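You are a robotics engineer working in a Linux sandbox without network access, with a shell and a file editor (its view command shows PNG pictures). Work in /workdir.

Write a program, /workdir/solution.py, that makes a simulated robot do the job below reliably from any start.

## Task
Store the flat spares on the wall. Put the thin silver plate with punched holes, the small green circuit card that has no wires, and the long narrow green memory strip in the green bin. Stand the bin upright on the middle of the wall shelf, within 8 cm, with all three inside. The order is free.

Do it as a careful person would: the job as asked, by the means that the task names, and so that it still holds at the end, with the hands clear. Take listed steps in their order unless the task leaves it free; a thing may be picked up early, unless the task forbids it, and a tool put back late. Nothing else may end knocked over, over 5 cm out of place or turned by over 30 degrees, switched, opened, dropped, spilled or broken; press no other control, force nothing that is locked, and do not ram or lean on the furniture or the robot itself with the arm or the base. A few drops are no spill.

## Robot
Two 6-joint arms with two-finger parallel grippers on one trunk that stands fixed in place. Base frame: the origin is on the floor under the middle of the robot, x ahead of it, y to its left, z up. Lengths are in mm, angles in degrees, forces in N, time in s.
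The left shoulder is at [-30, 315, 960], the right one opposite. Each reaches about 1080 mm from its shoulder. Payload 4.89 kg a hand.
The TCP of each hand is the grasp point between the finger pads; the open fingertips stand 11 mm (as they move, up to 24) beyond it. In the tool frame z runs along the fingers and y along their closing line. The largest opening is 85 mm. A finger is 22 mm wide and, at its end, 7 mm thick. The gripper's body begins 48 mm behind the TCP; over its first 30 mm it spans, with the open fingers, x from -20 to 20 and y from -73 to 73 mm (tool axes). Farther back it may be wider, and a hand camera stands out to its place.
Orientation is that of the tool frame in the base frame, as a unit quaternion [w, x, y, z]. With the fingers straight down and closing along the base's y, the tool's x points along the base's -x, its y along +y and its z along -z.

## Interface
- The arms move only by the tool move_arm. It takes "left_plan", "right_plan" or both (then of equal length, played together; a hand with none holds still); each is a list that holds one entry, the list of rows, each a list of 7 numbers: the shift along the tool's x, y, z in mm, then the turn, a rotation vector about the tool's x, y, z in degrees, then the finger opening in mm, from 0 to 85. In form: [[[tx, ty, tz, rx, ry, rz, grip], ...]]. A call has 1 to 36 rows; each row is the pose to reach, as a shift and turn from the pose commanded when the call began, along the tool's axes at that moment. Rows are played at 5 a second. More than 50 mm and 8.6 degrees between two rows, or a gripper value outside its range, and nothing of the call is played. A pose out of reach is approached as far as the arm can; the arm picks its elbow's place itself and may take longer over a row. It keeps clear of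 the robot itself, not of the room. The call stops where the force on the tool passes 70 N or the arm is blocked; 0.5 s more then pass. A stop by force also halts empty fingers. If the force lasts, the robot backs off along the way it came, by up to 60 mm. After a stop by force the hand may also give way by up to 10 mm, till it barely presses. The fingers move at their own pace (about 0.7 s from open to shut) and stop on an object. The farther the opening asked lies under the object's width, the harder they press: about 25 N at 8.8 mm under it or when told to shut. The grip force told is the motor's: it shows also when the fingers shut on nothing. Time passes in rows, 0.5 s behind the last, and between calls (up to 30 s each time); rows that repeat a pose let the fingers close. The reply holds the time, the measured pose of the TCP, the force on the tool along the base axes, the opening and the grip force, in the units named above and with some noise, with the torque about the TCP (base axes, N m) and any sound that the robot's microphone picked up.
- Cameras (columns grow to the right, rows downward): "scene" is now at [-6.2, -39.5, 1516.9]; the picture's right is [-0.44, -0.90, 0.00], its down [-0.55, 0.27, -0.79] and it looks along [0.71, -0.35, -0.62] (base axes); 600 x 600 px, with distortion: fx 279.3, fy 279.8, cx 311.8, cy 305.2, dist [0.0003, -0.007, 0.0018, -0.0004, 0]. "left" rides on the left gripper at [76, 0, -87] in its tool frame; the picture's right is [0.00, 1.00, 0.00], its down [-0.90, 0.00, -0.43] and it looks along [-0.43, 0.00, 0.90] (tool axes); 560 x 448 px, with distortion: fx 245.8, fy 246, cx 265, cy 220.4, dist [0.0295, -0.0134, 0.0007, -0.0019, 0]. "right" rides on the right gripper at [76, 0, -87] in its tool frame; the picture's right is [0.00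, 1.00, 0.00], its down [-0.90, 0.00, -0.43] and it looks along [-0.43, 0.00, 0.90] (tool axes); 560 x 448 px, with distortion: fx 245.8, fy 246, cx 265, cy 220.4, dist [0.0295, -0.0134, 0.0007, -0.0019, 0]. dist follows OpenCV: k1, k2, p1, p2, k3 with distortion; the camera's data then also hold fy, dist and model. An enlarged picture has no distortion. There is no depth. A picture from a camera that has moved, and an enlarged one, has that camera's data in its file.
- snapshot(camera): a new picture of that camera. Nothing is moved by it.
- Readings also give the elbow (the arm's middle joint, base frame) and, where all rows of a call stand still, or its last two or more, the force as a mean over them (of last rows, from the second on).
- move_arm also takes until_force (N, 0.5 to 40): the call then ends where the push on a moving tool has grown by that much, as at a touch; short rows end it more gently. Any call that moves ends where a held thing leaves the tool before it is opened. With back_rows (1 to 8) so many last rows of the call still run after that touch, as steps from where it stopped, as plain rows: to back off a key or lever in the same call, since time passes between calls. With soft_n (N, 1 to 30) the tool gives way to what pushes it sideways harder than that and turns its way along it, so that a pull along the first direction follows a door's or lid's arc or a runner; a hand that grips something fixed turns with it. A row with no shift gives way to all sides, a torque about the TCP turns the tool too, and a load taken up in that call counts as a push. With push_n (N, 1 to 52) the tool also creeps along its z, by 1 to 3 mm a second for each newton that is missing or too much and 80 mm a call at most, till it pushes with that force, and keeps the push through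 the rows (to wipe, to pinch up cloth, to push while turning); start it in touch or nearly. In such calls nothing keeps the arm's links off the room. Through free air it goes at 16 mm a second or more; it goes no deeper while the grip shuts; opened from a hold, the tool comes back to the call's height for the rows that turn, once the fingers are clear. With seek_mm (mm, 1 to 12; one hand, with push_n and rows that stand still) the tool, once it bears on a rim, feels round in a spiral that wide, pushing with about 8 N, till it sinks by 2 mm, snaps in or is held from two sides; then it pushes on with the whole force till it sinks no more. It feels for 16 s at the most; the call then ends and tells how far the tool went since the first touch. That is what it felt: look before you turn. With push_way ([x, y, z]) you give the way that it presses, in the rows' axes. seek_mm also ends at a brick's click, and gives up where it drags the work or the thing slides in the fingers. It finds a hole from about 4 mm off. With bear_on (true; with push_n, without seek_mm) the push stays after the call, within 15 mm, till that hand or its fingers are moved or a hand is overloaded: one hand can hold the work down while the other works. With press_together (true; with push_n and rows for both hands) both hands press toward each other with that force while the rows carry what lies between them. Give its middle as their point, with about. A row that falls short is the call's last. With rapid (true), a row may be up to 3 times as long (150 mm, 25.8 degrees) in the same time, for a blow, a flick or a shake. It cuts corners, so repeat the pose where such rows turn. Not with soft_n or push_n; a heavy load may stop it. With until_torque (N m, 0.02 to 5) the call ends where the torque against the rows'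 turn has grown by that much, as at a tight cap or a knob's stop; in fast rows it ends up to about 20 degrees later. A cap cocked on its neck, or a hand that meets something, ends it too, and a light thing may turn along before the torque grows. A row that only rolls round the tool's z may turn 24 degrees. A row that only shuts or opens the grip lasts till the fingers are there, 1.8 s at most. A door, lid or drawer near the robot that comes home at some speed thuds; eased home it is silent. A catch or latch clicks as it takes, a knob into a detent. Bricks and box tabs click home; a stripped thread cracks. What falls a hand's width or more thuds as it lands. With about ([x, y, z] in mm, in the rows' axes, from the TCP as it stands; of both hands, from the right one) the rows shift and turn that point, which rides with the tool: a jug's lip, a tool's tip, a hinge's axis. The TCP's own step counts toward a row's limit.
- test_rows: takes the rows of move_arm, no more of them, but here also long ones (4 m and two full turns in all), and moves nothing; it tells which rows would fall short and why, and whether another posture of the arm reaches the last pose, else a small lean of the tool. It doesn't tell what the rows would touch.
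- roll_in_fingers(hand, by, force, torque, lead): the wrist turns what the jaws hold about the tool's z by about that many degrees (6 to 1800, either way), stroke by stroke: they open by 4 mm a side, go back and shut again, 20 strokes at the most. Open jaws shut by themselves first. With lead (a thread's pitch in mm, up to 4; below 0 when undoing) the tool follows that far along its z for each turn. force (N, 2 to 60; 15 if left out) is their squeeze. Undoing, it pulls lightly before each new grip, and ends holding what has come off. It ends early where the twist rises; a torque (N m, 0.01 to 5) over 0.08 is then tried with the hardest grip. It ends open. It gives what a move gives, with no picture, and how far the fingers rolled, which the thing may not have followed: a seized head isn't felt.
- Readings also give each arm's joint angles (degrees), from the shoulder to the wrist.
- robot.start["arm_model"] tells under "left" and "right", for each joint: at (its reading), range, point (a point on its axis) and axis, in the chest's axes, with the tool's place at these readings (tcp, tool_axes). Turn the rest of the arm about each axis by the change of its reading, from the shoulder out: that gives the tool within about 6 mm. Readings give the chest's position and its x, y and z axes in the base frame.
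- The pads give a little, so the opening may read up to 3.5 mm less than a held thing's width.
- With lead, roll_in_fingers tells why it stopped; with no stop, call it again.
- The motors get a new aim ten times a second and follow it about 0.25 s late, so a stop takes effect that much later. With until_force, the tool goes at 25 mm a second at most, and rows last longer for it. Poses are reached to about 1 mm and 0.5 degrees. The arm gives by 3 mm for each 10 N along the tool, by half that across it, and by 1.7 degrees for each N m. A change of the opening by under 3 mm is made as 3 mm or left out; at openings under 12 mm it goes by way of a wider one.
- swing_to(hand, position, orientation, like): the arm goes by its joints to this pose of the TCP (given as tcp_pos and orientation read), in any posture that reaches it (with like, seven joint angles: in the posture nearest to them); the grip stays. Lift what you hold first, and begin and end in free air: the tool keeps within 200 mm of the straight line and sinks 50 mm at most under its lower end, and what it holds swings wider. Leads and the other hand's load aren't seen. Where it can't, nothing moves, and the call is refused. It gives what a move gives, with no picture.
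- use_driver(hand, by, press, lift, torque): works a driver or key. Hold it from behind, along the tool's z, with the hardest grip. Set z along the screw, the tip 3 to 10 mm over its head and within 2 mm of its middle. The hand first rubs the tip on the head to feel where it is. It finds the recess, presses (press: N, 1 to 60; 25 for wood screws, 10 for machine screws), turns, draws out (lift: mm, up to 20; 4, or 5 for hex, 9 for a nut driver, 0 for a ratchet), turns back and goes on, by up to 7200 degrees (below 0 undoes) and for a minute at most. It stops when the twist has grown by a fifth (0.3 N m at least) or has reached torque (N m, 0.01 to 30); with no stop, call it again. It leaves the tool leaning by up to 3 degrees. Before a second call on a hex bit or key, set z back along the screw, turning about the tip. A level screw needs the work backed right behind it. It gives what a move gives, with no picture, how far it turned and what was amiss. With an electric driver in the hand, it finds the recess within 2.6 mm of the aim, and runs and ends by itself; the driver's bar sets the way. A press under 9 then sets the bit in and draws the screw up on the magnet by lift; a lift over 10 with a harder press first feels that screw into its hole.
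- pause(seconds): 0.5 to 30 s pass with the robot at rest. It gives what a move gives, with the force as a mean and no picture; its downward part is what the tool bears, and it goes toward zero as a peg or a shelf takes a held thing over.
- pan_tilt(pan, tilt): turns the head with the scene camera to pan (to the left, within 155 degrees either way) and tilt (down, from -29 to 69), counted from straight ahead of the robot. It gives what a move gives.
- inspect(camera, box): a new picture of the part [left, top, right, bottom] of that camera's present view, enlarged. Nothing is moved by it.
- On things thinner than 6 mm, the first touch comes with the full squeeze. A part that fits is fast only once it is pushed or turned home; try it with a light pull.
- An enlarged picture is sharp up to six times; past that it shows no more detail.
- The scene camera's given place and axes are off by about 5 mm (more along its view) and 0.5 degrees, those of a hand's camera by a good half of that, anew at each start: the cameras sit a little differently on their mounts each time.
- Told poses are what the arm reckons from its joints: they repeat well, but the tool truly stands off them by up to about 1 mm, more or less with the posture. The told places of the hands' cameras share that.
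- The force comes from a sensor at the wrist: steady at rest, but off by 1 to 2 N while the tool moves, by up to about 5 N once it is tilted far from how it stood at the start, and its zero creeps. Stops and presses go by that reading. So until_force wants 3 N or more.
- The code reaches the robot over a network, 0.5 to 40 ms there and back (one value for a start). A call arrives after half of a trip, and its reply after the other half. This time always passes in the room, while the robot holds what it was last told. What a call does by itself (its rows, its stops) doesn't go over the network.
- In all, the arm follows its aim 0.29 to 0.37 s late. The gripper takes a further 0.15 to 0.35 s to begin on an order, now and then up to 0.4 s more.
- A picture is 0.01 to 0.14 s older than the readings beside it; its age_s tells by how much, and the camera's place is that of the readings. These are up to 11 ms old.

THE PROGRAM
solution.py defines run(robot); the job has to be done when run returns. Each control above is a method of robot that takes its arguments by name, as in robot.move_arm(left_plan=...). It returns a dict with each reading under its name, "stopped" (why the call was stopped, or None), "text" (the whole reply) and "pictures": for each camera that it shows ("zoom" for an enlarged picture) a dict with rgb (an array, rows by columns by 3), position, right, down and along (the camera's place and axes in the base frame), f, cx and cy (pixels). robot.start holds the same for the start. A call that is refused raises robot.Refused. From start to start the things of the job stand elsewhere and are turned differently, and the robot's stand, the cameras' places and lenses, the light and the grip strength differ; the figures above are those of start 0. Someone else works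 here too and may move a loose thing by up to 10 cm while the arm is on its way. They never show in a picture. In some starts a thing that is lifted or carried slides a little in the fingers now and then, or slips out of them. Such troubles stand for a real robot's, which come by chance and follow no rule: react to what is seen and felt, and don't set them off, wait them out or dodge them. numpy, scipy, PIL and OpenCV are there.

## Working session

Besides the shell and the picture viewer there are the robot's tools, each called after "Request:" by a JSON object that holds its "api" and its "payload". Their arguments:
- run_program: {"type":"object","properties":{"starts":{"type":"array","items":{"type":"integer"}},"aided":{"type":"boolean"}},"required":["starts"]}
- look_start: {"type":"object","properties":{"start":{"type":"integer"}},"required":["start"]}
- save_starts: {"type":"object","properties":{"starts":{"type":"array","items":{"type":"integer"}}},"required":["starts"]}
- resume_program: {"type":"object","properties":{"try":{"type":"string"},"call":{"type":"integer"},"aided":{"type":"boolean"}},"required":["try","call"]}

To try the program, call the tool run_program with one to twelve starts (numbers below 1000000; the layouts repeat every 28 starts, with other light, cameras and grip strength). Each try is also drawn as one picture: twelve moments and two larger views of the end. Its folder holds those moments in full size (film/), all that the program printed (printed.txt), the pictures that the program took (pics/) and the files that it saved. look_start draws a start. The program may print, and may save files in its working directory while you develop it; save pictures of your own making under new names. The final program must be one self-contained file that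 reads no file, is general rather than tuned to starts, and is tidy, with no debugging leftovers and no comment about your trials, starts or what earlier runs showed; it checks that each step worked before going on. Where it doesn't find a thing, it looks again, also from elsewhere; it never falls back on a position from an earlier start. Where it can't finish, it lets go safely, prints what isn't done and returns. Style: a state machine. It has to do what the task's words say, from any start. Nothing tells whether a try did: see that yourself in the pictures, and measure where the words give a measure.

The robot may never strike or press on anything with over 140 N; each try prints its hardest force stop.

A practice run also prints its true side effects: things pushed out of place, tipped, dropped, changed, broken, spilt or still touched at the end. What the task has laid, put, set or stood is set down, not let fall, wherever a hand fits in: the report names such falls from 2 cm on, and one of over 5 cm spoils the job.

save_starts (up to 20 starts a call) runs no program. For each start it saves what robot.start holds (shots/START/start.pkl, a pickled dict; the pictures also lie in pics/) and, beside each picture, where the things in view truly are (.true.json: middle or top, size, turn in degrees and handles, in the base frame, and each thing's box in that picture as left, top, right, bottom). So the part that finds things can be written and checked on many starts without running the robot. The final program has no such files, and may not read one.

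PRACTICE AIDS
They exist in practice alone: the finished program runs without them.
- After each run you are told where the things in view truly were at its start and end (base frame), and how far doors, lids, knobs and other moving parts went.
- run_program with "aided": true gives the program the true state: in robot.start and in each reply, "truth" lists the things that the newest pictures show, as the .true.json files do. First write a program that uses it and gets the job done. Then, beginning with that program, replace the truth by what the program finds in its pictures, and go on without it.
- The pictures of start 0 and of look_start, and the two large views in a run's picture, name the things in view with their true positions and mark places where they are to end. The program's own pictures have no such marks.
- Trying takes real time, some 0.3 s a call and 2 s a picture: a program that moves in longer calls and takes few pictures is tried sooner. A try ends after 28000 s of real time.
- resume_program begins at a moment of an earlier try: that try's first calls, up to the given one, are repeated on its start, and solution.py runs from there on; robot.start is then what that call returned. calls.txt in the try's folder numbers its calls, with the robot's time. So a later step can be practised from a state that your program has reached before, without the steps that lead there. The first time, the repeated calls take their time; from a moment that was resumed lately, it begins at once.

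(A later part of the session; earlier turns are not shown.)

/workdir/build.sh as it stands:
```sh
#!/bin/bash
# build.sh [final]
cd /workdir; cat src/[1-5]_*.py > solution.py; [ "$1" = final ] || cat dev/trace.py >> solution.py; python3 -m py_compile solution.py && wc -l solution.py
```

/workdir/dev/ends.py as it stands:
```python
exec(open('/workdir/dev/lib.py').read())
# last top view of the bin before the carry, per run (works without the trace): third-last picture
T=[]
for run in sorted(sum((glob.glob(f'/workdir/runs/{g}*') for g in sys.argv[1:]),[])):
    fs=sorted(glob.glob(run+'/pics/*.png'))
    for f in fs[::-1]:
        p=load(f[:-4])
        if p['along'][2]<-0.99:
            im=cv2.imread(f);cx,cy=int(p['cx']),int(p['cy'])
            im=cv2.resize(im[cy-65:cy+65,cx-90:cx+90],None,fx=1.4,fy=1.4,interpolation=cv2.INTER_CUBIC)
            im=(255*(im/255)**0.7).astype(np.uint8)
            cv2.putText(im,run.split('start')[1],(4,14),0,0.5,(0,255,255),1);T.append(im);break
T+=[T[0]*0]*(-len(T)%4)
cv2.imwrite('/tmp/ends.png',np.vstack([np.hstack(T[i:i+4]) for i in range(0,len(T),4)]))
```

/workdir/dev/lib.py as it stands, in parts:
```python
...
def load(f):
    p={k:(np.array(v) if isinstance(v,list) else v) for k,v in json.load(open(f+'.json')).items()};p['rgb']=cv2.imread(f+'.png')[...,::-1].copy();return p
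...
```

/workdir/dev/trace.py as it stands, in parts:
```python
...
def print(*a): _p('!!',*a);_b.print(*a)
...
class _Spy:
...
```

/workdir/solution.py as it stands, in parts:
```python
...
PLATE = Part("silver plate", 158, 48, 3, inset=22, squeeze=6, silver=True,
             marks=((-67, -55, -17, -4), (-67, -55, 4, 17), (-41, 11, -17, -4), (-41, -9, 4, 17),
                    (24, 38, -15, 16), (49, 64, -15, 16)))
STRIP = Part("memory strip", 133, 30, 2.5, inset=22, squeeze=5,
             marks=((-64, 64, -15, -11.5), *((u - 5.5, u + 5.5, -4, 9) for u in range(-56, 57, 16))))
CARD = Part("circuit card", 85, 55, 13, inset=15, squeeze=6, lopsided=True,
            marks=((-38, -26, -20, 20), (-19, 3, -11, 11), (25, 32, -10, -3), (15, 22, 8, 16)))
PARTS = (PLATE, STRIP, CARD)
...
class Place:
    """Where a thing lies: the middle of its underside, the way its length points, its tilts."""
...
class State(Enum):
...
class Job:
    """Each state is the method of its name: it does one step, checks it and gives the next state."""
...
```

```bash
cd /workdir && ls runs | tail -15 && ls runs/029_start2024 && sed -n 130,175p runs/029_start2024/calls.txt | cut -c1-150 && grep -n "" runs/029_start2024/trace.txt | sed -n 150,290p | cut -c1-200; ls runs/029_start2024/pics | head -8; cat dev/lib.py
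```

```text
028_start2019
028_start2020
028_start2021
029_start14142
029_start16180
029_start2022
029_start2023
029_start2024
029_start2025
029_start2026
029_start2027
029_start27182
029_start31415
029_start57721
029_start69314
calls.txt
film
film.png
log.json
pics
printed.txt
solution.py
trace.txt
130 281.2 s move_arm
131 284.1 s move_arm
132 288.5 s move_arm
133 290.2 s move_arm
134 292.2 s move_arm
135 292.3 s test_rows
136 297.8 s move_arm
137 297.8 s snapshot
138 298.4 s test_rows
139 299.5 s move_arm
140 306.7 s move_arm
141 309.0 s move_arm
142 312.2 s move_arm
143 312.3 s test_rows
144 315.1 s move_arm
145 315.1 s snapshot
146 316.2 s test_rows
147 318.5 s move_arm
148 318.5 s snapshot
149 320.0 s test_rows
150 322.4 s move_arm
151 322.5 s snapshot
152 323.0 s test_rows
153 324.7 s move_arm
154 324.7 s snapshot
155 325.8 s test_rows
156 328.3 s move_arm
157 328.3 s snapshot
158 329.8 s test_rows
159 332.3 s move_arm
160 332.3 s snapshot
161 332.8 s test_rows
162 334.5 s move_arm
163 334.5 s snapshot
164 335.7 s test_rows
165 337.3 s move_arm
166 337.4 s snapshot
167 338.5 s test_rows
168 341.0 s move_arm
169 341.0 s snapshot
170 342.2 s test_rows
171 344.5 s move_arm
172 344.5 s snapshot
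173 351.2 s move_arm
174 352.6 s pan_tilt
175 352.6 s snapshot
150:     95 t211.6 r n24 [571.4, -390.0, 792.7] F[-0.6, 1.0, 0.8] w29.7/15.7 stopped in row 17 (right hand): touch
151:     96 t212.7 r n2 [571.5, -390.2, 793.6] F[-0.5, 0.8, 0.0] w29.7/16.2
152:     97 t214.3 r n3 [571.5, -390.2, 793.6] F[-0.4, 1.0, 0.1] w35.6/0.1
153:     98 t216.4 r n7 [571.5, -390.1, 920.7] F[-0.3, 0.8, -0.7] w35.6/0.1
154:== check_part memory strip cpu 29
155:     100 t219.3 r n11 [633.3, -371.7, 960.7] F[-0.6, 2.0, 0.8] w85.1/0.1
156:     101 snapshot #19
157:    fit_bin  [607.7, -350.3, 760.4] yaw 45.2 score 0.99
158:    find memory strip [598.3, -358.6, 766.4] yaw 225.5 score 0.84
159:    fit memory strip [598.4, -358.5, 762.8] yaw 225.4 score 0.84
160:== choose_part memory strip cpu 29
161:== measure_edge circuit card cpu 29
162:     103 t222.0 r n8 [389.5, -314.6, 1009.3] F[-0.4, 1.8, 0.2] w85.1/0.0
163:     104 snapshot #20
164:    find_edge  [494.0, -248.9, 760.4] yaw -134.9 score 0.19 stretch [5.0, 370.0]
165:== approach_part circuit card cpu 30
166:     106 t225.5 r n5 [385.5, -445.4, 920.8] F[0.0, 2.1, 0.5] w85.1/0.1
167:     107 snapshot #21
168:    fit_bin_outline  [620.7, -347.4, 739.6] yaw 44.9 score 0.22
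169:    fit circuit card [382.5, -443.9, 757.8] yaw 353.2 score 0.79
170:    identify circuit card [382.5, -443.9, 757.8] yaw 353.3 score 0.90
171:== shift_part circuit card cpu 33
172:     109 t228.8 r n2 [379.3, -443.5, 920.7] F[0.2, 1.5, 0.6] w71.3/0.2
173:     110 t236.5 r n24 [379.3, -443.6, 779.7] F[0.2, 2.2, 1.6] w71.3/0.0 stopped in row 17 (right hand): touch
174:     111 t239.0 r n6 [380.4, -444.2, 783.7] F[1.4, 2.3, 4.1] w54.8/18.7
175:     112 t241.2 r n36 [327.2, -531.5, 786.1] F[0.0, 1.4, 0.3] w48.8/0.1 stopped in row 9 (right hand): the held thing left the tool; the commanded 
176:     113 t242.7 r n3 [327.2, -531.5, 786.2] F[-0.1, 1.5, 0.4] w70.8/0.1
177:     114 t244.7 r n7 [327.1, -531.8, 920.7] F[0.8, 1.5, 0.1] w70.8/0.0
178:== approach_part circuit card cpu 33
179:     116 t247.6 r n2 [326.9, -532.0, 919.7] F[0.0, 1.5, 0.6] w85.1/0.0
180:     117 snapshot #22
181:    fit_bin_outline  [607.7, -350.3, 760.4] yaw 45.2 score 0.00
182:    fit circuit card [336.3, -515.9, 757.2] yaw 353.7 score 0.80
183:    identify circuit card [336.4, -516.0, 757.2] yaw 353.9 score 0.90
184:== shift_part circuit card cpu 36
185:     119 t251.1 r n2 [333.4, -515.5, 920.9] F[0.0, 1.7, 0.6] w71.3/0.0
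186:     120 t258.8 r n24 [332.8, -515.5, 779.5] F[-0.1, 1.6, 1.1] w71.3/0.2 stopped in row 17 (right hand): touch
187:     121 t261.5 r n6 [332.9, -515.8, 783.7] F[1.7, 2.4, 3.0] w54.8/19.9
188:     122 t264.6 r n31 [311.6, -579.5, 785.7] F[0.8, 1.6, 4.3] w48.8/0.4 stopped in row 13 (right hand): the held thing left the tool; the commanded
189:     123 t266.2 r n3 [311.7, -579.4, 785.7] F[0.6, 1.8, 1.5] w70.8/0.1
190:     124 t268.3 r n7 [311.8, -578.8, 920.1] F[-0.1, 1.2, 0.6] w70.8/0.0
191:== approach_part circuit card cpu 36
192:     126 t270.5 r n2 [311.5, -579.9, 920.2] F[-0.1, 1.5, 0.3] w84.7/0.0
193:     127 snapshot #23
194:    fit_bin_outline  [615.4, -346.6, 755.3] yaw 45.6 score 0.82
195:    fit circuit card [316.6, -577.2, 758.3] yaw 283.3 score 0.79
196:    identify circuit card [316.6, -577.3, 758.3] yaw 283.2 score 0.89
197:== shift_part circuit card cpu 39
198:     129 t273.5 r n3 [316.0, -574.0, 919.9] F[0.5, 1.9, 0.4] w70.8/0.1
199:     130 t281.2 r n24 [316.1, -574.4, 779.6] F[0.4, 2.0, 1.1] w70.8/0.4 stopped in row 17 (right hand): touch
200:     131 t284.1 r n6 [316.6, -576.3, 783.5] F[0.6, 0.0, 4.1] w54.8/19.2
201:     132 t288.5 r n19 [200.6, -704.2, 783.8] F[1.0, 1.3, 0.7] w54.8/18.9
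202:     133 t290.2 r n3 [200.6, -704.2, 783.8] F[1.1, 1.1, 1.2] w71.3/0.1
203:     134 t292.2 r n7 [200.0, -704.0, 920.5] F[0.7, 0.5, -0.5] w71.5/0.0
204:== approach_part circuit card cpu 39
205:     136 t297.8 r n24 [175.8, -729.7, 920.2] F[0.2, 0.9, -0.3] w85.1/0.0
206:     137 snapshot #24
207:    find_edge  [212.9, -742.8, 760.3] yaw -45.1 score 0.26 stretch [-145.0, 170.0]
208:    fit_bin_outline  [607.7, -350.3, 760.3] yaw 45.2 score 0.00
209:    fit circuit card [198.5, -704.0, 752.6] yaw 225.7 score 0.77
210:    identify circuit card [198.5, -704.1, 752.6] yaw 225.7 score 0.86
211:== grip_part circuit card cpu 40
212:     139 t299.5 r n2 [173.8, -728.7, 920.3] F[0.5, 0.7, -0.4] w71.3/0.0
213:     140 t306.7 r n9 [174.5, -728.5, 762.0] F[-0.2, 0.7, -0.1] w71.3/0.0
214:     141 t309.0 r n3 [174.5, -728.6, 762.1] F[-0.4, 0.7, 2.5] w55.2/20.0
215:== carry_part circuit card cpu 40
216:     142 t312.2 r n16 [236.0, -668.4, 922.6] F[0.0, 0.7, -0.2] w48.8/0.1 stopped in row 14 (right hand): the held thing left the tool; the commanded
217:!! The circuit card slipped out of the fingers.
218:== find_part circuit card cpu 40
219:     144 t315.1 r n11 [285.6, -662.1, 1040.4] F[-0.1, 1.3, 0.1] w84.7/0.1
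220:     145 snapshot #25
221:    fit_bin  [607.3, -350.0, 760.3] yaw 45.3 score 0.63
222:    find_bin  none
223:    fit_bin_outline  [612.8, -345.3, 754.7] yaw 45.3 score 0.63
224:    find circuit card [319.5, -692.7, 760.3] yaw 346.0 score 0.75
225:== measure_edge circuit card cpu 41
226:     147 t318.5 r n8 [292.9, -408.5, 1010.0] F[0.4, 2.0, 0.5] w84.7/0.0
227:     148 snapshot #26
228:    find_edge  [495.8, -250.7, 760.3] yaw -135.3 score 0.13 stretch [135.0, 370.0]
229:== approach_part circuit card cpu 41
230:     150 t322.4 r n9 [315.6, -691.6, 919.9] F[-0.4, 2.1, -0.3] w84.7/0.1
231:     151 snapshot #27
232:    fit_bin_outline  [607.7, -350.3, 760.3] yaw 45.2 score 0.00
233:    fit circuit card [319.0, -692.9, 763.9] yaw 346.0 score 0.21
234:    identify circuit card none
235:== find_part circuit card cpu 43
236:     153 t324.7 r n5 [347.1, -709.2, 1040.7] F[0.0, 1.6, -0.4] w84.7/0.1
237:     154 snapshot #28
238:    fit_bin  [607.2, -350.2, 760.3] yaw 45.1 score 0.94
239:    fit_bin_outline  [611.6, -344.8, 754.9] yaw 45.1 score 0.94
240:    find circuit card [318.5, -691.4, 760.3] yaw 346.3 score 0.75
241:== measure_edge circuit card cpu 44
242:     156 t328.3 r n9 [295.1, -408.0, 1009.6] F[0.1, 1.7, 0.1] w84.7/0.0
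243:     157 snapshot #29
244:    find_edge  [494.7, -249.6, 760.3] yaw -135.1 score 0.13 stretch [135.0, 370.0]
245:== approach_part circuit card cpu 44
246:     159 t332.3 r n9 [315.8, -691.2, 921.1] F[0.2, 2.1, 0.1] w84.7/0.0
247:     160 snapshot #30
248:    fit_bin_outline  [607.2, -350.2, 760.3] yaw 45.1 score 0.00
249:    fit circuit card [318.7, -693.4, 763.8] yaw 346.3 score 0.21
250:    identify circuit card none
251:== find_part circuit card cpu 46
252:     162 t334.5 r n5 [347.0, -707.3, 1040.3] F[-0.1, 2.3, 0.3] w84.7/0.2
253:     163 snapshot #31
254:    fit_bin  [608.8, -350.1, 760.3] yaw 44.3 score 0.93
255:    fit_bin_outline  [611.1, -347.4, 757.5] yaw 44.4 score 0.93
256:    find circuit card [422.8, -926.2, 760.3] yaw 102.7 score 0.16
257:     165 t337.3 r n5 [457.3, -597.4, 1039.7] F[-0.1, 2.0, 0.5] w84.7/0.1
258:     166 snapshot #32
259:    fit_bin  [608.0, -350.9, 760.3] yaw 45.3 score 0.98
260:    fit_bin_outline  [611.3, -346.8, 754.5] yaw 45.4 score 0.98
261:    find circuit card [590.6, -605.9, 760.3] yaw 425.2 score 0.23
262:     168 t341.0 r n9 [656.8, -399.5, 1040.3] F[-0.1, 1.2, -0.1] w84.7/0.0
263:     169 snapshot #33
264:    fit_bin  [607.9, -351.3, 760.3] yaw 44.9 score 0.99
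265:    fit_bin_outline  [607.3, -350.5, 752.0] yaw 44.9 score 0.99
266:    find circuit card [690.9, -545.6, 760.3] yaw 124.8 score 0.23
267:     171 t344.5 r n8 [843.1, -214.4, 1039.6] F[0.4, 2.0, 0.3] w84.7/0.1
268:     172 snapshot #34
269:    fit_bin  [609.3, -350.4, 760.3] yaw 45.0 score 0.97
270:    fit_bin_outline  [604.1, -354.3, 752.1] yaw 45.0 score 0.97
271:    find circuit card [966.8, -323.0, 760.3] yaw 186.0 score 0.20
272:     173 t351.2 r n24 [218.0, -695.3, 1360.0] F[0.0, 0.4, -0.4] w84.7/0.1
273:     174 pan_tilt #34
274:     175 snapshot #35
275:    fit_bin  [585.0, -349.6, 760.3] yaw 44.9 score 0.92
276:    fit_bin_outline  [620.4, -365.8, 720.8] yaw 44.9 score 0.92
277:    find circuit card [166.5, -603.3, 760.3] yaw 465.8 score 0.33
278:     176 pan_tilt #35
279:     177 snapshot #36
280:    fit_bin  [587.3, -349.8, 760.3] yaw 45.4 score 0.96
281:    fit_bin_outline  [621.7, -367.4, 720.8] yaw 45.4 score 0.96
282:    find circuit card [665.1, -502.1, 760.3] yaw 537.6 score 0.49
283:!! The circuit card is nowhere to be seen; it is left for later.
284:== choose_part circuit card cpu 53
285:== check_part circuit card cpu 53
286:     179 t360.7 r n18 [604.3, -379.1, 959.5] F[-0.4, 1.7, 0.1] w84.7/0.0
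287:     180 snapshot #37
288:    fit_bin  [609.0, -350.1, 760.3] yaw 45.0 score 0.98
289:    find circuit card [634.4, -257.5, 766.3] yaw 123.4 score 0.54
290:     182 t362.6 r n3 [625.0, -378.1, 1010.5] F[0.3, 1.7, 0.2] w84.7/0.1
000_left.json
000_left.png
000_right.json
000_right.png
000_scene.json
000_scene.png
005_right.json
005_right.png
import pickle,json,glob,time,sys,os
exec(''.join(open(f).read() for f in sorted(glob.glob('/workdir/src/[1-5]_*.py'))))
np.set_printoptions(precision=1,suppress=True,linewidth=200)
def load(f):
    p={k:(np.array(v) if isinstance(v,list) else v) for k,v in json.load(open(f+'.json')).items()};p['rgb']=cv2.imread(f+'.png')[...,::-1].copy();return p
NAMES={PLATE:('port plate',90),STRIP:('memory module',180),CARD:('scrap card',0),'bin':('board bin',90)}
def tplace(e,key):
    t=e['truth'].get(NAMES[key][0])
    return t and Place(np.array([*t['centre'][:2],t['foot_top_z'][0]]),t['yaw']+NAMES[key][1])
def entries(run):
    for e,f in zip(json.load(open(run+'/log.json'))[1:],sorted(glob.glob(run+'/pics/*.png'))[3:]):
        e['file']=f[:-4];yield e
def earm(e,side=None):
    a=Arm.__new__(Arm);a.side=side or e['cams'][0];a.reading=e['reading'];return a
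def eview(e,spot=None):
    p=load(e['file'])
    return earm(e).view_of(p,spot) if e['cams'][0] in('left','right') else View(p,spot)
def gray(a): return np.repeat((np.clip(a,0,1)*255).astype(np.uint8)[...,None],3,2).copy()
```

```bash
cd /workdir && cat > dev/resume_card.py <<'EOF'

import pickle as _pk
def _load(f):
    p={k:(np.array(v) if isinstance(v,list) else v) for k,v in _json.load(open(f+'.json')).items()};p['rgb']=cv2.imread(f+'.png')[...,::-1].copy();return p
def run(robot):
    spy=_Spy(robot);now=robot.start
    first=_pk.load(open('/workdir/shots/8/start.pkl','rb'))
    first['pictures']={c:_load(f'/workdir/runs/029_start2024/pics/000_{c}') for c in ('left','right','scene')}
    spy.start=first
    job=Job(spy)
    for a in job.arms: a.reading=now
    w=job.world;w.stored={PLATE,STRIP};w.faces={p:p for p in PARTS};w.lifted=set(PARTS)
    old=job.survey
    def survey():
        s=old();w.lying.pop(PLATE,None);w.lying.pop(STRIP,None)
        w.bench_height,w.bench_doubt=760.3,4
        job.part=CARD;w.lying[CARD]=Place(np.array([260.,-645,760]),45);return State.FIND_PART
    job.survey=survey
    try: job.run()
    finally: _b.print(' '.join(_S))
EOF
./build.sh && cat dev/resume_card.py >> solution.py
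```

```text
1755 solution.py
```

Request:
{"api": "resume_program", "payload": {"try": "029_start2024", "call": 142}}

```text
start 2024: the program ran to its end; ended at 428 s after 54 calls; force stops 0; side effects: none; picture: runs/030_start2024/film.png
truly, at the start (base frame, mm): port plate middle [860.0, -181.0, 761.0], turned 142.0 degrees; board bin middle [608.0, -353.0, 802.0], turned -45.0 degrees; scrap card middle [385.0, -445.0, 766.0], turned -7.0 degrees; memory module middle [254.0, -623.0, 761.0], turned -46.0 degrees; parts shelf top [934.0, -693.0, 1198.0], turned -135.0 degrees
truly, at the end (base frame, mm): port plate middle [945.0, -687.0, 1203.0], turned 134.0 degrees; board bin middle [937.0, -693.0, 1240.0], turned -45.0 degrees; scrap card middle [918.0, -714.0, 1212.0], turned 46.0 degrees; memory module middle [929.0, -700.0, 1206.0], turned -135.0 degrees; parts shelf top [934.0, -693.0, 1198.0], turned -135.0 degrees
truly, parts that move: supply rocker switch turns from -11 (shut) to 11 (open) degrees: -11 at the start, -11 to -11 on the way, -11 at the end; supply fan wheel turns from 0 (shut) to 360 (open) degrees: 0 at the start, 0 to 0 on the way, 0 at the end; ctrl key slides from 0 (shut) to 4 (open) mm: -0 at the start, -0 to -0 on the way, -0 at the end; shift key slides from 0 (shut) to 4 (open) mm: -0 at the start, -0 to -0 on the way, -0 at the end; caps key slides from 0 (shut) to 4 (open) mm: -0 at the start, -0 to -0 on the way, -0 at the end; sys key slides from 0 (shut) to 4 (open) mm: -0 at the start, -0 to -0 on the way, -0 at the end; tab key slides from 0 (shut) to 4 (open) mm: -0 at the start, -0 to -0 on the way, -0 at the end; tick key slides from 0 (shut) to 4 (open) mm: -0 at the start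, -0 to -0 on the way, -0 at the end
Done: all three spares are in the bin on the shelf.
findS surv findP measE apprP gripP carrP layP checP chooP checC apprB gripB carrB stanB checB fini
```

```bash
cd /workdir && cut -c1-170 runs/030_start2024/trace.txt | sed -n 15,100p; python3 dev/ends.py 030
```

```text
     8 t330.2 l n21 [223.3, 696.8, 1360.1] F[0.0, 0.0, 0.5] w85.1/0.1
     9 pan_tilt #1
     10 snapshot #2
    find_edge  [495.7, -251.8, 740.4] yaw -135.3 score 0.42 stretch [-370.0, 275.0]
    fit_bin_outline  [620.3, -370.7, 731.1] yaw 224.8 score 1.00
    fit_bin_outline  [624.8, -352.6, 731.8] yaw 225.2 score 0.85
    find silver plate [872.7, -189.5, 740.4] yaw 232.0 score 0.64
    find silver plate [876.2, -175.3, 740.4] yaw 230.4 score 0.62
    find memory strip [255.2, -635.7, 740.4] yaw 133.9 score 0.91
    find memory strip [257.4, -625.2, 740.4] yaw 494.0 score 0.88
    find circuit card [385.2, -457.7, 740.4] yaw 353.8 score 0.86
    find circuit card [388.8, -446.2, 740.4] yaw 353.5 score 0.87
== find_part circuit card cpu 11
     12 t343.0 r n10 [274.8, -674.1, 1039.6] F[0.2, 1.2, 0.1] w84.7/0.0
     13 snapshot #3
    fit_bin  [608.6, -350.4, 760.3] yaw 225.3 score 0.93
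    fit_bin_outline  [614.8, -345.2, 754.1] yaw 225.3 score 0.93
    find circuit card [321.3, -692.4, 760.3] yaw 346.0 score 0.75
    find circuit card [321.4, -692.4, 760.3] yaw 345.7 score 0.95
== measure_edge circuit card cpu 13
     15 t347.2 r n8 [296.2, -408.8, 1010.0] F[1.0, 1.3, -0.4] w84.7/0.0
     16 snapshot #4
    find_edge  [494.7, -250.7, 760.3] yaw -135.3 score 0.13 stretch [135.0, 370.0]
== approach_part circuit card cpu 13
     18 t353.6 r n22 [328.0, -693.5, 918.8] F[-0.2, 1.0, -0.6] w84.7/0.0
     19 snapshot #5
    fit_bin_outline  [608.6, -350.4, 760.3] yaw 225.3 score 0.00
    fit circuit card [321.4, -696.4, 759.8] yaw 347.9 score 0.09
    identify circuit card none
    identify circuit card [321.6, -696.8, 764.8] yaw 345.8 score 0.93
== grip_part circuit card cpu 15
     21 t356.5 r n3 [331.6, -699.8, 920.5] F[-0.2, 0.4, -0.8] w70.8/0.0
     22 t362.9 r n8 [330.2, -698.2, 782.2] F[-0.4, 0.5, -0.3] w70.8/0.0
     23 t364.8 r n3 [330.2, -698.3, 782.4] F[-0.1, 0.5, -0.1] w54.8/19.3
== carry_part circuit card cpu 15
     25 t368.2 r n13 [366.1, -638.0, 933.5] F[0.0, 1.2, -1.0] w54.8/19.6
     27 t371.1 r n11 [608.8, -350.9, 933.6] F[0.2, 0.8, -0.6] w54.8/19.6
     28 snapshot #6
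    fit_bin  [613.1, -352.7, 760.3] yaw 225.1 score 0.98
== lay_part circuit card cpu 15
     29 t372.3 r n2 [595.4, -370.3, 933.7] F[0.0, 0.5, -0.3] w54.8/19.5
     30 t378.8 r n23 [595.7, -370.4, 798.5] F[0.1, 1.0, 0.0] w54.8/19.5 stopped in row 10 (right hand): touch
     31 t379.9 r n2 [595.7, -370.3, 799.4] F[0.1, 0.9, -0.9] w54.8/19.8
     32 t381.6 r n3 [595.7, -370.2, 799.4] F[-0.1, 1.0, -0.6] w60.7/0.1
     33 t383.4 r n6 [595.0, -370.3, 920.5] F[0.2, 0.6, -1.1] w60.7/0.0
== check_part circuit card cpu 15
     35 t386.3 r n11 [629.3, -380.6, 960.3] F[0.5, 1.8, -0.1] w85.1/0.1
     36 snapshot #7
    fit_bin  [609.6, -349.6, 760.3] yaw 225.3 score 0.99
    find circuit card [588.5, -372.2, 766.3] yaw 406.0 score 0.80
    fit circuit card [588.7, -371.7, 776.6] yaw 406.1 score 0.81
== choose_part circuit card cpu 16
== check_contents  cpu 16
     38 t388.4 r n4 [625.3, -377.7, 1040.7] F[0.6, 1.7, 0.3] w85.1/0.0
     39 snapshot #8
    fit_bin  [609.7, -350.5, 760.3] yaw 224.9 score 0.99
    find silver plate [630.9, -390.5, 766.3] yaw 225.6 score 0.38
    fit silver plate [630.8, -392.0, 759.2] yaw 226.1 score 0.38
    find memory strip [601.7, -361.0, 766.3] yaw 228.2 score 0.36
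    fit memory strip [601.7, -360.9, 765.8] yaw 228.0 score 0.36
    find circuit card [588.7, -372.8, 766.3] yaw 45.9 score 0.81
    fit circuit card [588.9, -372.2, 776.8] yaw 45.5 score 0.81
    fit_bin_outline  [609.7, -350.5, 752.4] yaw 225.0 score 0.99
    fit silver plate [617.5, -592.0, 798.6] yaw 325.3 score 0.37
    identify silver plate none
    fit silver plate [613.7, -632.7, 760.2] yaw 343.2 score 0.44
    identify silver plate none
    fit memory strip [595.6, -617.1, 761.9] yaw 69.5 score 0.25
    identify memory strip none
    identify memory strip none
== approach_bin  cpu 21
     41 t396.8 r n9 [521.2, -401.2, 900.3] F[0.0, 0.8, -0.7] w31.7/0.0
     42 snapshot #9
    fit_bin_outline  [615.2, -355.4, 755.8] yaw 225.1 score 0.86
== grip_bin  cpu 22
     43 t401.0 r n5 [537.7, -418.1, 822.4] F[0.2, 0.1, -1.1] w31.7/0.0
     44 t402.9 r n3 [537.7, -418.1, 822.5] F[0.3, 0.2, -0.9] w2.9/29.7
== carry_bin  cpu 22
     45 t407.1 r n17 [537.0, -418.9, 1293.4] F[0.4, 0.6, -4.2] w3.3/29.7
     46 t411.1 r n16 [840.6, -737.8, 1293.1] F[0.5, 1.0, -4.0] w3.3/29.3
     47 t413.2 r n3 [862.5, -758.4, 1293.8] F[0.1, 0.7, -3.9] w3.3/29.6
== stand_bin  cpu 22
     48 t418.1 r n36 [862.7, -758.5, 1261.2] F[0.1, 0.8, -2.9] w2.9/29.3 stopped in row 21 (right hand): touch
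     49 t419.8 r n3 [862.8, -758.6, 1261.2] F[0.1, 0.9, -1.1] w31.9/0.1
     50 t422.1 r n8 [822.6, -717.6, 1343.3] F[0.0, 0.1, -1.5] w31.9/0.1
== check_bin  cpu 22
```

```bash
cd /workdir && ./build.sh && rm -rf /tmp/src_v7 && cp -r src /tmp/src_v7
```

```text
1755 solution.py
```

Request:
{"api": "run_program", "payload": {"starts": [3000,3001,3002,3003,3004,3005,3006,3007,3008,3009,3010,3011]}}

```text
start 3000: the program ran to its end; ended at 296 s after 135 calls; force stops 0; side effects: none; picture: runs/031_start3000/film.png
truly, at the start (base frame, mm): port plate middle [423.0, 99.0, 761.0], turned 33.0 degrees; board bin middle [430.0, -170.0, 802.0], turned 0.0 degrees; scrap card middle [391.0, -616.0, 766.0], turned 93.0 degrees; memory module middle [379.0, -505.0, 761.0], turned 37.0 degrees
truly, at the end (base frame, mm): port plate middle [901.0, -185.0, 1203.0], turned 180.0 degrees; board bin middle [901.0, -186.0, 1240.0], turned 0.0 degrees; memory module middle [896.0, -192.0, 1206.0], turned -90.0 degrees
truly, parts that move: supply rocker switch turns from -11 (shut) to 11 (open) degrees: -11 at the start, -11 to -11 on the way, -11 at the end
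Done: all three spares are in the bin on the shelf.
findS surv chooP measE apprP shifP apprP gripP carrP layP checP chooP measE apprP shifP apprP shifP apprP gripP carrP layP checP chooP measE apprP shifP apprP gripP carrP layP checP chooP checC apprB gripB carrB stanB checB fini

start 3001: the program ran to its end; ended at 367 s after 172 calls; force stops 0; side effects: none; picture: runs/031_start3001/film.png
truly, at the start (base frame, mm): port plate middle [375.0, 209.0, 761.0], turned 153.0 degrees; board bin middle [430.0, -170.0, 802.0], turned 0.0 degrees; scrap card middle [357.0, -352.0, 766.0], turned -141.0 degrees; memory module middle [335.0, -494.0, 761.0], turned -1.0 degrees; parts shelf top [900.0, -180.0, 1198.0], turned -90.0 degrees
truly, at the end (base frame, mm): port plate middle [895.0, -178.0, 1203.0], turned -1.0 degrees; board bin middle [896.0, -181.0, 1240.0], turned -1.0 degrees; scrap card middle [895.0, -154.0, 1214.0], turned -91.0 degrees; memory module middle [896.0, -195.0, 1206.0], turned -92.0 degrees
truly, parts that move: supply rocker switch turns from -11 (shut) to 11 (open) degrees: -11 at the start, -11 to -11 on the way, -11 at the end; scrap scale tare button slides from 0 (shut) to 2 (open) mm: -0 at the start, -0 to -0 on the way, -0 at the end; esc key slides from 0 (shut) to 4 (open) mm: -0 at the start, -0 to -0 on the way, -0 at the end; ctrl key slides from 0 (shut) to 4 (open) mm: -0 at the start, -0 to -0 on the way, -0 at the end; shift key slides from 0 (shut) to 4 (open) mm: -0 at the start, -0 to -0 on the way, -0 at the end; caps key slides from 0 (shut) to 4 (open) mm: -0 at the start, -0 to -0 on the way, -0 at the end; sys key slides from 0 (shut) to 4 (open) mm: -0 at the start, -0 to -0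 on the way, -0 at the end; tab key slides from 0 (shut) to 4 (open) mm: -0 at the start, -0 to -0 on the way, -0 at the end
The circuit card slipped out of the fingers.
Done: all three spares are in the bin on the shelf.
findS surv chooP measE apprP shifP apprP gripP carrP layP checP chooP measE apprP findE apprP shifP apprP gripP carrP layP checP chooP measE apprP shifP apprP shifP apprP gripP carrP findP measE apprP shifP apprP gripP carrP layP checP chooP checC apprB gripB carrB stanB checB fini

start 3002: the program ran to its end; ended at 299 s after 137 calls; force stops 0; side effects: none; picture: runs/031_start3002/film.png
truly, at the start (base frame, mm): port plate middle [443.0, 155.0, 761.0], turned 135.0 degrees; board bin middle [430.0, -170.0, 802.0], turned 0.0 degrees; scrap card middle [465.0, -406.0, 766.0], turned -105.0 degrees; memory module middle [333.0, -500.0, 761.0], turned -67.0 degrees; parts shelf top [900.0, -180.0, 1198.0], turned -90.0 degrees
truly, at the end (base frame, mm): port plate middle [896.0, -176.0, 1203.0], turned 1.0 degrees; board bin middle [895.0, -180.0, 1240.0], turned 0.0 degrees; scrap card middle [894.0, -148.0, 1214.0], turned -90.0 degrees; memory module middle [895.0, -187.0, 1206.0], turned -89.0 degrees
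truly, parts that move: supply rocker switch turns from -11 (shut) to 11 (open) degrees: -11 at the start, -11 to -11 on the way, -11 at the end; supply fan wheel turns from 0 (shut) to 360 (open) degrees: 0 at the start, 0 to 0 on the way, 0 at the end
Done: all three spares are in the bin on the shelf.
findS surv chooP measE apprP shifP apprP gripP carrP layP checP chooP measE apprP shifP apprP apprP shifP apprP gripP carrP layP checP chooP measE apprP shifP apprP gripP carrP layP checP chooP checC apprB gripB carrB stanB checB fini

start 3003: the program ran to its end; ended at 411 s after 192 calls; force stops 0; side effects: none; picture: runs/031_start3003/film.png
truly, at the start (base frame, mm): port plate middle [442.0, 84.0, 761.0], turned 128.0 degrees; board bin middle [430.0, -170.0, 802.0], turned 0.0 degrees; scrap card middle [449.0, -399.0, 766.0], turned -23.0 degrees; memory module middle [345.0, -406.0, 761.0], turned 63.0 degrees; parts shelf top [900.0, -180.0, 1198.0], turned -90.0 degrees
truly, at the end (base frame, mm): port plate middle [897.0, -182.0, 1203.0], turned 1.0 degrees; board bin middle [897.0, -183.0, 1240.0], turned 0.0 degrees; scrap card middle [898.0, -151.0, 1214.0], turned -90.0 degrees; memory module middle [898.0, -195.0, 1206.0], turned 91.0 degrees
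truly, parts that move: supply rocker switch turns from -11 (shut) to 11 (open) degrees: -11 at the start, -11 to -11 on the way, -11 at the end; compact computer power key slides from 0 (shut) to 3 (open) mm: -0 at the start, -0 to -0 on the way, -0 at the end
The silver plate slipped out of the fingers.
The silver plate slipped out of the fingers.
Done: all three spares are in the bin on the shelf.
findS surv chooP measE apprP shifP apprP gripP carrP findP measE apprP shifP apprP gripP carrP findP measE apprP shifP apprP gripP carrP layP checP chooP measE apprP shifP apprP gripP carrP layP checP chooP measE apprP findE apprP shifP apprP shifP apprP gripP carrP layP checP chooP checC apprB gripB carrB stanB checB fini

start 3004: the program ran to its end; ended at 323 s after 147 calls; force stops 0; side effects: none; picture: runs/031_start3004/film.png
truly, at the start (base frame, mm): port plate middle [860.0, -181.0, 761.0], turned 142.0 degrees; board bin middle [608.0, -353.0, 802.0], turned -45.0 degrees; scrap card middle [385.0, -445.0, 766.0], turned -7.0 degrees; memory module middle [254.0, -623.0, 761.0], turned -46.0 degrees; parts shelf top [934.0, -693.0, 1198.0], turned -135.0 degrees
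truly, at the end (base frame, mm): port plate middle [940.0, -690.0, 1203.0], turned 135.0 degrees; board bin middle [939.0, -691.0, 1240.0], turned -46.0 degrees; scrap card middle [911.0, -720.0, 1214.0], turned -134.0 degrees; memory module middle [947.0, -688.0, 1206.0], turned -135.0 degrees; parts shelf top [934.0, -693.0, 1198.0], turned -135.0 degrees
truly, parts that move: supply rocker switch turns from -11 (shut) to 11 (open) degrees: -11 at the start, -11 to -11 on the way, -11 at the end; supply fan wheel turns from 0 (shut) to 360 (open) degrees: 0 at the start, 0 to 0 on the way, 0 at the end; ctrl key slides from 0 (shut) to 4 (open) mm: -0 at the start, -0 to -0 on the way, -0 at the end; shift key slides from 0 (shut) to 4 (open) mm: -0 at the start, -0 to -0 on the way, -0 at the end; caps key slides from 0 (shut) to 4 (open) mm: -0 at the start, -0 to -0 on the way, -0 at the end; sys key slides from 0 (shut) to 4 (open) mm: -0 at the start, -0 to -0 on the way, -0 at the end; tab key slides from 0 (shut) to 4 (open) mm: -0 at the start, -0 to -0 on the way, -0 at the end; tick key slides from 0 (shut) to 4 (open) mm: -0 at the start, -0 to -0 on the way, -0 at the end
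Done: all three spares are in the bin on the shelf.
findS surv chooP measE apprP shifP apprP gripP carrP layP checP chooP measE apprP findE apprP shifP apprP gripP carrP layP checP chooP measE apprP shifP apprP shifP apprP gripP carrP layP checP chooP checC apprB gripB carrB stanB checB fini

start 3005: the program ran to its end; ended at 292 s after 138 calls; force stops 0; side effects: none; picture: runs/031_start3005/film.png
truly, at the start (base frame, mm): port plate middle [815.0, -119.0, 761.0], turned 162.0 degrees; board bin middle [608.0, -353.0, 802.0], turned -45.0 degrees; scrap card middle [419.0, -637.0, 766.0], turned 46.0 degrees; memory module middle [381.0, -457.0, 761.0], turned 76.0 degrees; parts shelf top [934.0, -693.0, 1198.0], turned -135.0 degrees
truly, at the end (base frame, mm): port plate middle [944.0, -691.0, 1203.0], turned 135.0 degrees; board bin middle [939.0, -696.0, 1240.0], turned -45.0 degrees; scrap card middle [968.0, -668.0, 1214.0], turned 46.0 degrees; memory module middle [933.0, -704.0, 1206.0], turned -134.0 degrees; parts shelf top [934.0, -693.0, 1198.0], turned -135.0 degrees
truly, parts that move: supply rocker switch turns from -11 (shut) to 11 (open) degrees: -11 at the start, -11 to -11 on the way, -11 at the end; supply fan wheel turns from 0 (shut) to 360 (open) degrees: 0 at the start, 0 to 0 on the way, 0 at the end
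Done: all three spares are in the bin on the shelf.
findS surv chooP measE apprP shifP apprP gripP carrP layP checP chooP measE apprP shifP apprP gripP carrP layP checP chooP measE apprP shifP apprP gripP carrP layP checP chooP checC apprB gripB carrB stanB checB fini

start 3006: the program ran to its end; ended at 320 s after 144 calls; force stops 0; side effects: none; picture: runs/031_start3006/film.png
truly, at the start (base frame, mm): port plate middle [426.0, 142.0, 761.0], turned -38.0 degrees; board bin middle [430.0, -170.0, 802.0], turned 0.0 degrees; scrap card middle [332.0, -596.0, 766.0], turned 18.0 degrees; memory module middle [329.0, -466.0, 761.0], turned -57.0 degrees; parts shelf top [900.0, -180.0, 1198.0], turned -90.0 degrees
truly, at the end (base frame, mm): board bin middle [896.0, -180.0, 1240.0], turned 0.0 degrees; scrap card middle [899.0, -147.0, 1214.0], turned -89.0 degrees; memory module middle [895.0, -188.0, 1206.0], turned -90.0 degrees; parts shelf top [900.0, -180.0, 1198.0], turned -90.0 degrees
truly, parts that move: supply rocker switch turns from -11 (shut) to 11 (open) degrees: -11 at the start, -11 to -11 on the way, -11 at the end; shift key slides from 0 (shut) to 4 (open) mm: -0 at the start, -0 to -0 on the way, -0 at the end; caps key slides from 0 (shut) to 4 (open) mm: -0 at the start, -0 to -0 on the way, -0 at the end; tab key slides from 0 (shut) to 4 (open) mm: -0 at the start, -0 to -0 on the way, -0 at the end; ctrl key slides from 0 (shut) to 4 (open) mm: -0 at the start, -0 to -0 on the way, -0 at the end; sys key slides from 0 (shut) to 4 (open) mm: -0 at the start, -0 to -0 on the way, -0 at the end; tick key slides from 0 (shut) to 4 (open) mm: -0 at the start, -0 to -0 on the way, -0 at the end; compact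 computer power key slides from 0 (shut) to 3 (open) mm: -0 at the start, -0 to -0 on the way, -0 at the end
Done: all three spares are in the bin on the shelf.
findS surv chooP measE apprP shifP apprP gripP carrP layP checP chooP measE apprP shifP apprP gripP carrP layP checP chooP measE apprP findE apprP shifP apprP shifP apprP gripP carrP layP checP chooP checC apprB gripB carrB stanB checB fini

start 3007: the program ran to its end; ended at 281 s after 125 calls; force stops 0; side effects: none; picture: runs/031_start3007/film.png
truly, at the start (base frame, mm): port plate middle [849.0, -128.0, 761.0], turned 118.0 degrees; board bin middle [608.0, -353.0, 802.0], turned -45.0 degrees; scrap card middle [417.0, -662.0, 766.0], turned -128.0 degrees; memory module middle [314.0, -498.0, 761.0], turned -91.0 degrees; parts shelf top [934.0, -693.0, 1198.0], turned -135.0 degrees
truly, at the end (base frame, mm): port plate middle [934.0, -693.0, 1203.0], turned -45.0 degrees; board bin middle [937.0, -692.0, 1240.0], turned -45.0 degrees; scrap card middle [915.0, -716.0, 1214.0], turned 44.0 degrees; memory module middle [947.0, -684.0, 1206.0], turned -135.0 degrees
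truly, parts that move: supply rocker switch turns from -11 (shut) to 11 (open) degrees: -11 at the start, -11 to -11 on the way, -11 at the end; supply fan wheel turns from 0 (shut) to 360 (open) degrees: 0 at the start, 0 to 0 on the way, 0 at the end
Done: all three spares are in the bin on the shelf.
findS surv chooP measE apprP shifP apprP gripP carrP layP checP chooP measE apprP shifP apprP gripP carrP layP checP chooP measE apprP shifP apprP gripP carrP layP checP chooP checC apprB gripB carrB stanB checB fini

start 3008: the program ran to its end; ended at 312 s after 140 calls; force stops 0; side effects: none; picture: runs/031_start3008/film.png
truly, at the start (base frame, mm): port plate middle [426.0, 232.0, 761.0], turned 40.0 degrees; board bin middle [380.0, -120.0, 802.0], turned 0.0 degrees; scrap card middle [419.0, -599.0, 766.0], turned -53.0 degrees; memory module middle [446.0, -430.0, 761.0], turned 97.0 degrees; parts shelf top [850.0, -130.0, 1198.0], turned -90.0 degrees
truly, at the end (base frame, mm): port plate middle [880.0, -146.0, 1203.0], turned 15.0 degrees; board bin middle [851.0, -132.0, 1240.0], turned 0.0 degrees; memory module middle [908.0, -162.0, 1215.0], turned 90.0 degrees
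truly, parts that move: supply rocker switch turns from -11 (shut) to 11 (open) degrees: -11 at the start, -11 to -11 on the way, -11 at the end; ctrl key slides from 0 (shut) to 4 (open) mm: -0 at the start, -0 to -0 on the way, -0 at the end; shift key slides from 0 (shut) to 4 (open) mm: -0 at the start, -0 to -0 on the way, -0 at the end; caps key slides from 0 (shut) to 4 (open) mm: -0 at the start, -0 to -0 on the way, -0 at the end; sys key slides from 0 (shut) to 4 (open) mm: -0 at the start, -0 to -0 on the way, -0 at the end; tab key slides from 0 (shut) to 4 (open) mm: -0 at the start, -0 to -0 on the way, -0 at the end; tick key slides from 0 (shut) to 4 (open) mm: -0 at the start, -0 to -0 on the way, -0 at the end; a key slides from 0 (shut) to 4 (open) mm: -0 at the start, -0 to -0 on the way, -0 at the end
The memory strip lies where no hand gets at it; it is left for later.
Done: all three spares are in the bin on the shelf.
findS surv chooP measE apprP shifP apprP gripP carrP layP checP chooP measE apprP findE apprP chooP measE apprP shifP apprP gripP carrP layP checP chooP measE apprP shifP apprP gripP carrP layP checP chooP checC apprB gripB carrB stanB checB fini

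start 3009: the program ran to its end; ended at 369 s after 171 calls; force stops 0; side effects: none; picture: runs/031_start3009/film.png
truly, at the start (base frame, mm): port plate middle [349.0, 171.0, 761.0], turned -138.0 degrees; board bin middle [380.0, -120.0, 802.0], turned 0.0 degrees; scrap card middle [389.0, -461.0, 766.0], turned 56.0 degrees; memory module middle [277.0, -315.0, 761.0], turned -104.0 degrees; parts shelf top [850.0, -130.0, 1198.0], turned -90.0 degrees
truly, at the end (base frame, mm): port plate middle [843.0, -133.0, 1203.0], turned 179.0 degrees; board bin middle [845.0, -134.0, 1240.0], turned 0.0 degrees; scrap card middle [848.0, -175.0, 1214.0], turned -90.0 degrees; memory module middle [848.0, -129.0, 1206.0], turned 89.0 degrees
truly, parts that move: supply rocker switch turns from -11 (shut) to 11 (open) degrees: -11 at the start, -11 to -11 on the way, -11 at the end; tab key slides from 0 (shut) to 4 (open) mm: -0 at the start, -0 to -0 on the way, -0 at the end; tick key slides from 0 (shut) to 4 (open) mm: -0 at the start, -0 to -0 on the way, -0 at the end; esc key slides from 0 (shut) to 4 (open) mm: -0 at the start, -0 to -0 on the way, -0 at the end; ctrl key slides from 0 (shut) to 4 (open) mm: -0 at the start, -0 to -0 on the way, -0 at the end; shift key slides from 0 (shut) to 4 (open) mm: -0 at the start, -0 to -0 on the way, -0 at the end; sys key slides from 0 (shut) to 4 (open) mm: -0 at the start, -0 to -0 on the way, -0 at the end; caps key slides from 0 (shut) to 4 (open) mm: -0 at the start, -0 to -0 on the way, -0 at the end
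Done: all three spares are in the bin on the shelf.
findS surv chooP measE apprP shifP apprP gripP apprP apprP shifP apprP gripP carrP layP checP chooP measE apprP findE apprP shifP apprP gripP carrP layP checP chooP measE apprP shifP apprP shifP apprP gripP carrP layP checP chooP checC apprB gripB carrB stanB checB fini

start 3010: the program ran to its end; ended at 327 s after 146 calls; force stops 0; side effects: none; picture: runs/031_start3010/film.png
truly, at the start (base frame, mm): port plate middle [315.0, 266.0, 761.0], turned 87.0 degrees; board bin middle [380.0, -120.0, 802.0], turned 0.0 degrees; scrap card middle [316.0, -560.0, 766.0], turned -155.0 degrees; memory module middle [373.0, -382.0, 761.0], turned 1.0 degrees
truly, at the end (base frame, mm): port plate middle [856.0, -131.0, 1203.0], turned -180.0 degrees; board bin middle [856.0, -130.0, 1240.0], turned 0.0 degrees; memory module middle [859.0, -143.0, 1206.0], turned 91.0 degrees
truly, parts that move: supply rocker switch turns from -11 (shut) to 11 (open) degrees: -11 at the start, -11 to -11 on the way, -11 at the end; scrap scale tare button slides from 0 (shut) to 2 (open) mm: -0 at the start, -0 to -0 on the way, -0 at the end; supply fan wheel turns from 0 (shut) to 360 (open) degrees: 0 at the start, 0 to 0 on the way, 0 at the end; caps key slides from 0 (shut) to 4 (open) mm: -0 at the start, -0 to -0 on the way, -0 at the end; tab key slides from 0 (shut) to 4 (open) mm: -0 at the start, -0 to -0 on the way, -0 at the end; tick key slides from 0 (shut) to 4 (open) mm: -0 at the start, -0 to -0 on the way, -0 at the end; compact computer power key slides from 0 (shut) to 3 (open) mm: -0 at the start, -0 to -0 on the way, -0 at the end; ctrl key slides from 0 (shut) to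 4 (open) mm: -0 at the start, -0 to -0 on the way, -0 at the end
Done: all three spares are in the bin on the shelf.
findS surv chooP measE apprP shifP apprP gripP carrP layP checP chooP measE apprP findE apprP shifP apprP gripP carrP layP checP chooP measE apprP shifP apprP shifP apprP gripP carrP layP checP chooP checC apprB gripB carrB stanB checB fini

start 3011: the program ran to its end; ended at 331 s after 151 calls; force stops 0; side effects: none; picture: runs/031_start3011/film.png
truly, at the start (base frame, mm): port plate middle [349.0, 222.0, 761.0], turned 129.0 degrees; board bin middle [380.0, -120.0, 802.0], turned 0.0 degrees; scrap card middle [386.0, -539.0, 766.0], turned -15.0 degrees; memory module middle [309.0, -260.0, 761.0], turned -3.0 degrees; parts shelf top [850.0, -130.0, 1198.0], turned -90.0 degrees
truly, at the end (base frame, mm): port plate middle [859.0, -128.0, 1203.0], turned 2.0 degrees; board bin middle [860.0, -133.0, 1240.0], turned 1.0 degrees; memory module middle [864.0, -146.0, 1215.0], turned -87.0 degrees
truly, parts that move: supply rocker switch turns from -11 (shut) to 11 (open) degrees: -11 at the start, -11 to -11 on the way, -11 at the end; ctrl key slides from 0 (shut) to 4 (open) mm: -0 at the start, -0 to -0 on the way, -0 at the end; shift key slides from 0 (shut) to 4 (open) mm: -0 at the start, -0 to -0 on the way, -0 at the end; caps key slides from 0 (shut) to 4 (open) mm: -0 at the start, -0 to -0 on the way, -0 at the end; tab key slides from 0 (shut) to 4 (open) mm: -0 at the start, -0 to -0 on the way, -0 at the end; tick key slides from 0 (shut) to 4 (open) mm: -0 at the start, -0 to -0 on the way, -0 at the end; a key slides from 0 (shut) to 4 (open) mm: -0 at the start, -0 to -0 on the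 way, -0 at the end; q key slides from 0 (shut) to 4 (open) mm: -0 at the start, -0 to -0 on the way, -0 at the end
The memory strip lies where no hand gets at it; it is left for later.
Done: all three spares are in the bin on the shelf.
findS surv chooP measE apprP shifP apprP gripP carrP layP checP chooP measE apprP findE apprP chooP measE apprP shifP apprP gripP carrP layP checP chooP measE apprP slidP apprP shifP apprP gripP carrP layP checP chooP checC apprB gripB carrB stanB checB fini
```

```bash
cd /workdir && python3 dev/ends.py 031; tail -32 runs/031_start3008/trace.txt | cut -c1-170; grep -n -A12 "== grip_part silver" runs/031_start3009/trace.txt | head -40 | cut -c1-170
```

```text
    fit_bin_outline  [378.3, -122.1, 753.3] yaw 89.7 score 0.98
    fit silver plate [592.7, -99.9, 770.4] yaw 342.3 score 0.23
    identify silver plate none
    fit silver plate [613.8, -42.6, 758.6] yaw 337.3 score 0.16
    identify silver plate none
    fit circuit card [556.4, -199.4, 794.7] yaw 227.0 score 0.28
    identify circuit card none
    identify circuit card none
== approach_bin  cpu 35
     127 t281.0 r n10 [349.5, -24.2, 900.8] F[1.1, -0.4, -1.5] w32.0/0.1
     128 snapshot #24
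    fit_bin_outline  [377.4, -125.1, 756.6] yaw 91.5 score 0.93
== grip_bin  cpu 36
     129 t285.3 r n5 [375.6, -23.9, 824.6] F[1.3, -1.7, -1.3] w32.0/0.0
     130 t287.0 r n3 [374.6, -23.5, 824.6] F[0.8, -1.2, -1.7] w2.8/25.6
== carry_bin  cpu 36
     131 t291.2 r n17 [374.4, -23.6, 1297.9] F[1.8, -1.4, -4.3] w3.2/25.8
     132 t295.1 r n16 [815.6, -35.9, 1298.8] F[0.3, -1.0, -3.6] w3.2/25.4
     133 t297.3 r n3 [845.5, -36.6, 1298.3] F[1.2, -0.7, -4.6] w3.2/25.5
== stand_bin  cpu 36
     134 t301.2 r n36 [845.4, -36.9, 1273.6] F[0.8, -0.3, -2.0] w2.8/25.1 stopped in row 16 (right hand): touch
     135 t302.9 r n3 [845.5, -37.0, 1273.6] F[1.6, -0.9, -1.8] w32.0/0.1
     136 t305.3 r n8 [781.1, -36.7, 1350.6] F[1.4, -0.7, -1.7] w32.0/0.1
== check_bin  cpu 36
     138 t308.2 r n11 [511.8, -257.2, 1449.6] F[1.8, -0.6, -2.4] w85.2/0.0
     139 snapshot #25
    fit_bin  [848.9, -136.6, 1196.5] yaw -89.8 score 0.93
    fit_bin  [848.9, -136.7, 1196.5] yaw -89.7 score 0.93
    fit_bin  [848.9, -136.6, 1196.5] yaw -89.6 score 0.94
== finish  cpu 36
     140 t312.4 r n16 [220.7, -698.1, 1360.4] F[0.4, -0.7, -0.2] w85.2/0.0
!! Done: all three spares are in the bin on the shelf.
49:== grip_part silver plate cpu 15
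50-     25 t59.5 r n2 [212.0, 147.4, 919.2] F[0.0, -0.3, 0.0] w64.0/0.0
51-     26 t66.6 r n9 [212.3, 146.7, 762.4] F[-0.3, -0.1, 0.0] w64.0/0.0
52-     27 t68.4 r n3 [212.2, 146.7, 762.4] F[-0.1, -0.3, 0.1] w42.0/0.2
53-     28 t70.0 r n3 [212.2, 146.7, 762.4] F[0.0, 0.0, 0.1] w64.0/0.1
54-     29 t72.3 r n8 [212.7, 146.4, 919.6] F[-0.2, -0.9, -0.5] w64.0/0.0
55-== approach_part silver plate cpu 15
56-     31 t74.0 r n2 [206.3, 146.9, 919.6] F[0.1, -0.5, -0.4] w84.7/0.2
57-     32 snapshot #6
58-    find_edge  [227.6, -130.8, 759.7] yaw -90.4 score 0.39 stretch [-370.0, -5.0]
59-    fit_bin_outline  [388.8, -131.9, 756.2] yaw 270.0 score 0.54
60-    fit silver plate [324.0, 86.1, 765.7] yaw -2.0 score 0.84
61-    identify silver plate [324.0, 85.9, 765.7] yaw -1.9 score 0.86
--
82:== grip_part silver plate cpu 20
83-     48 t102.5 r n2 [211.1, 86.3, 918.9] F[-0.5, -0.2, -0.1] w68.9/0.1
84-     49 t109.6 r n9 [211.5, 86.7, 762.4] F[-0.4, -0.5, 0.2] w68.9/0.1
85-     50 t111.4 r n3 [211.4, 87.1, 763.6] F[-0.1, -0.4, 2.1] w47.9/21.8
86-== carry_part silver plate cpu 20
87-     52 t116.5 r n22 [381.8, 136.4, 996.6] F[0.0, -0.3, -0.6] w47.9/22.1
88-     54 t119.8 r n13 [385.1, -119.3, 997.7] F[0.2, 0.0, -0.6] w47.9/22.4
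89-     55 snapshot #9
90-    fit_bin  [376.7, -120.4, 760.0] yaw 269.5 score 0.93
91-== lay_part silver plate cpu 20
92-     56 t121.2 r n3 [376.4, -84.4, 997.2] F[-0.5, -1.1, -0.6] w47.9/21.9
93-     57 t131.3 r n23 [376.8, -84.8, 786.8] F[0.0, 0.1, -0.1] w47.9/22.2 stopped in row 18 (right hand): touch
94-     58 t132.3 r n2 [376.6, -85.1, 787.7] F[-0.2, -0.3, -0.4] w47.9/21.5
```

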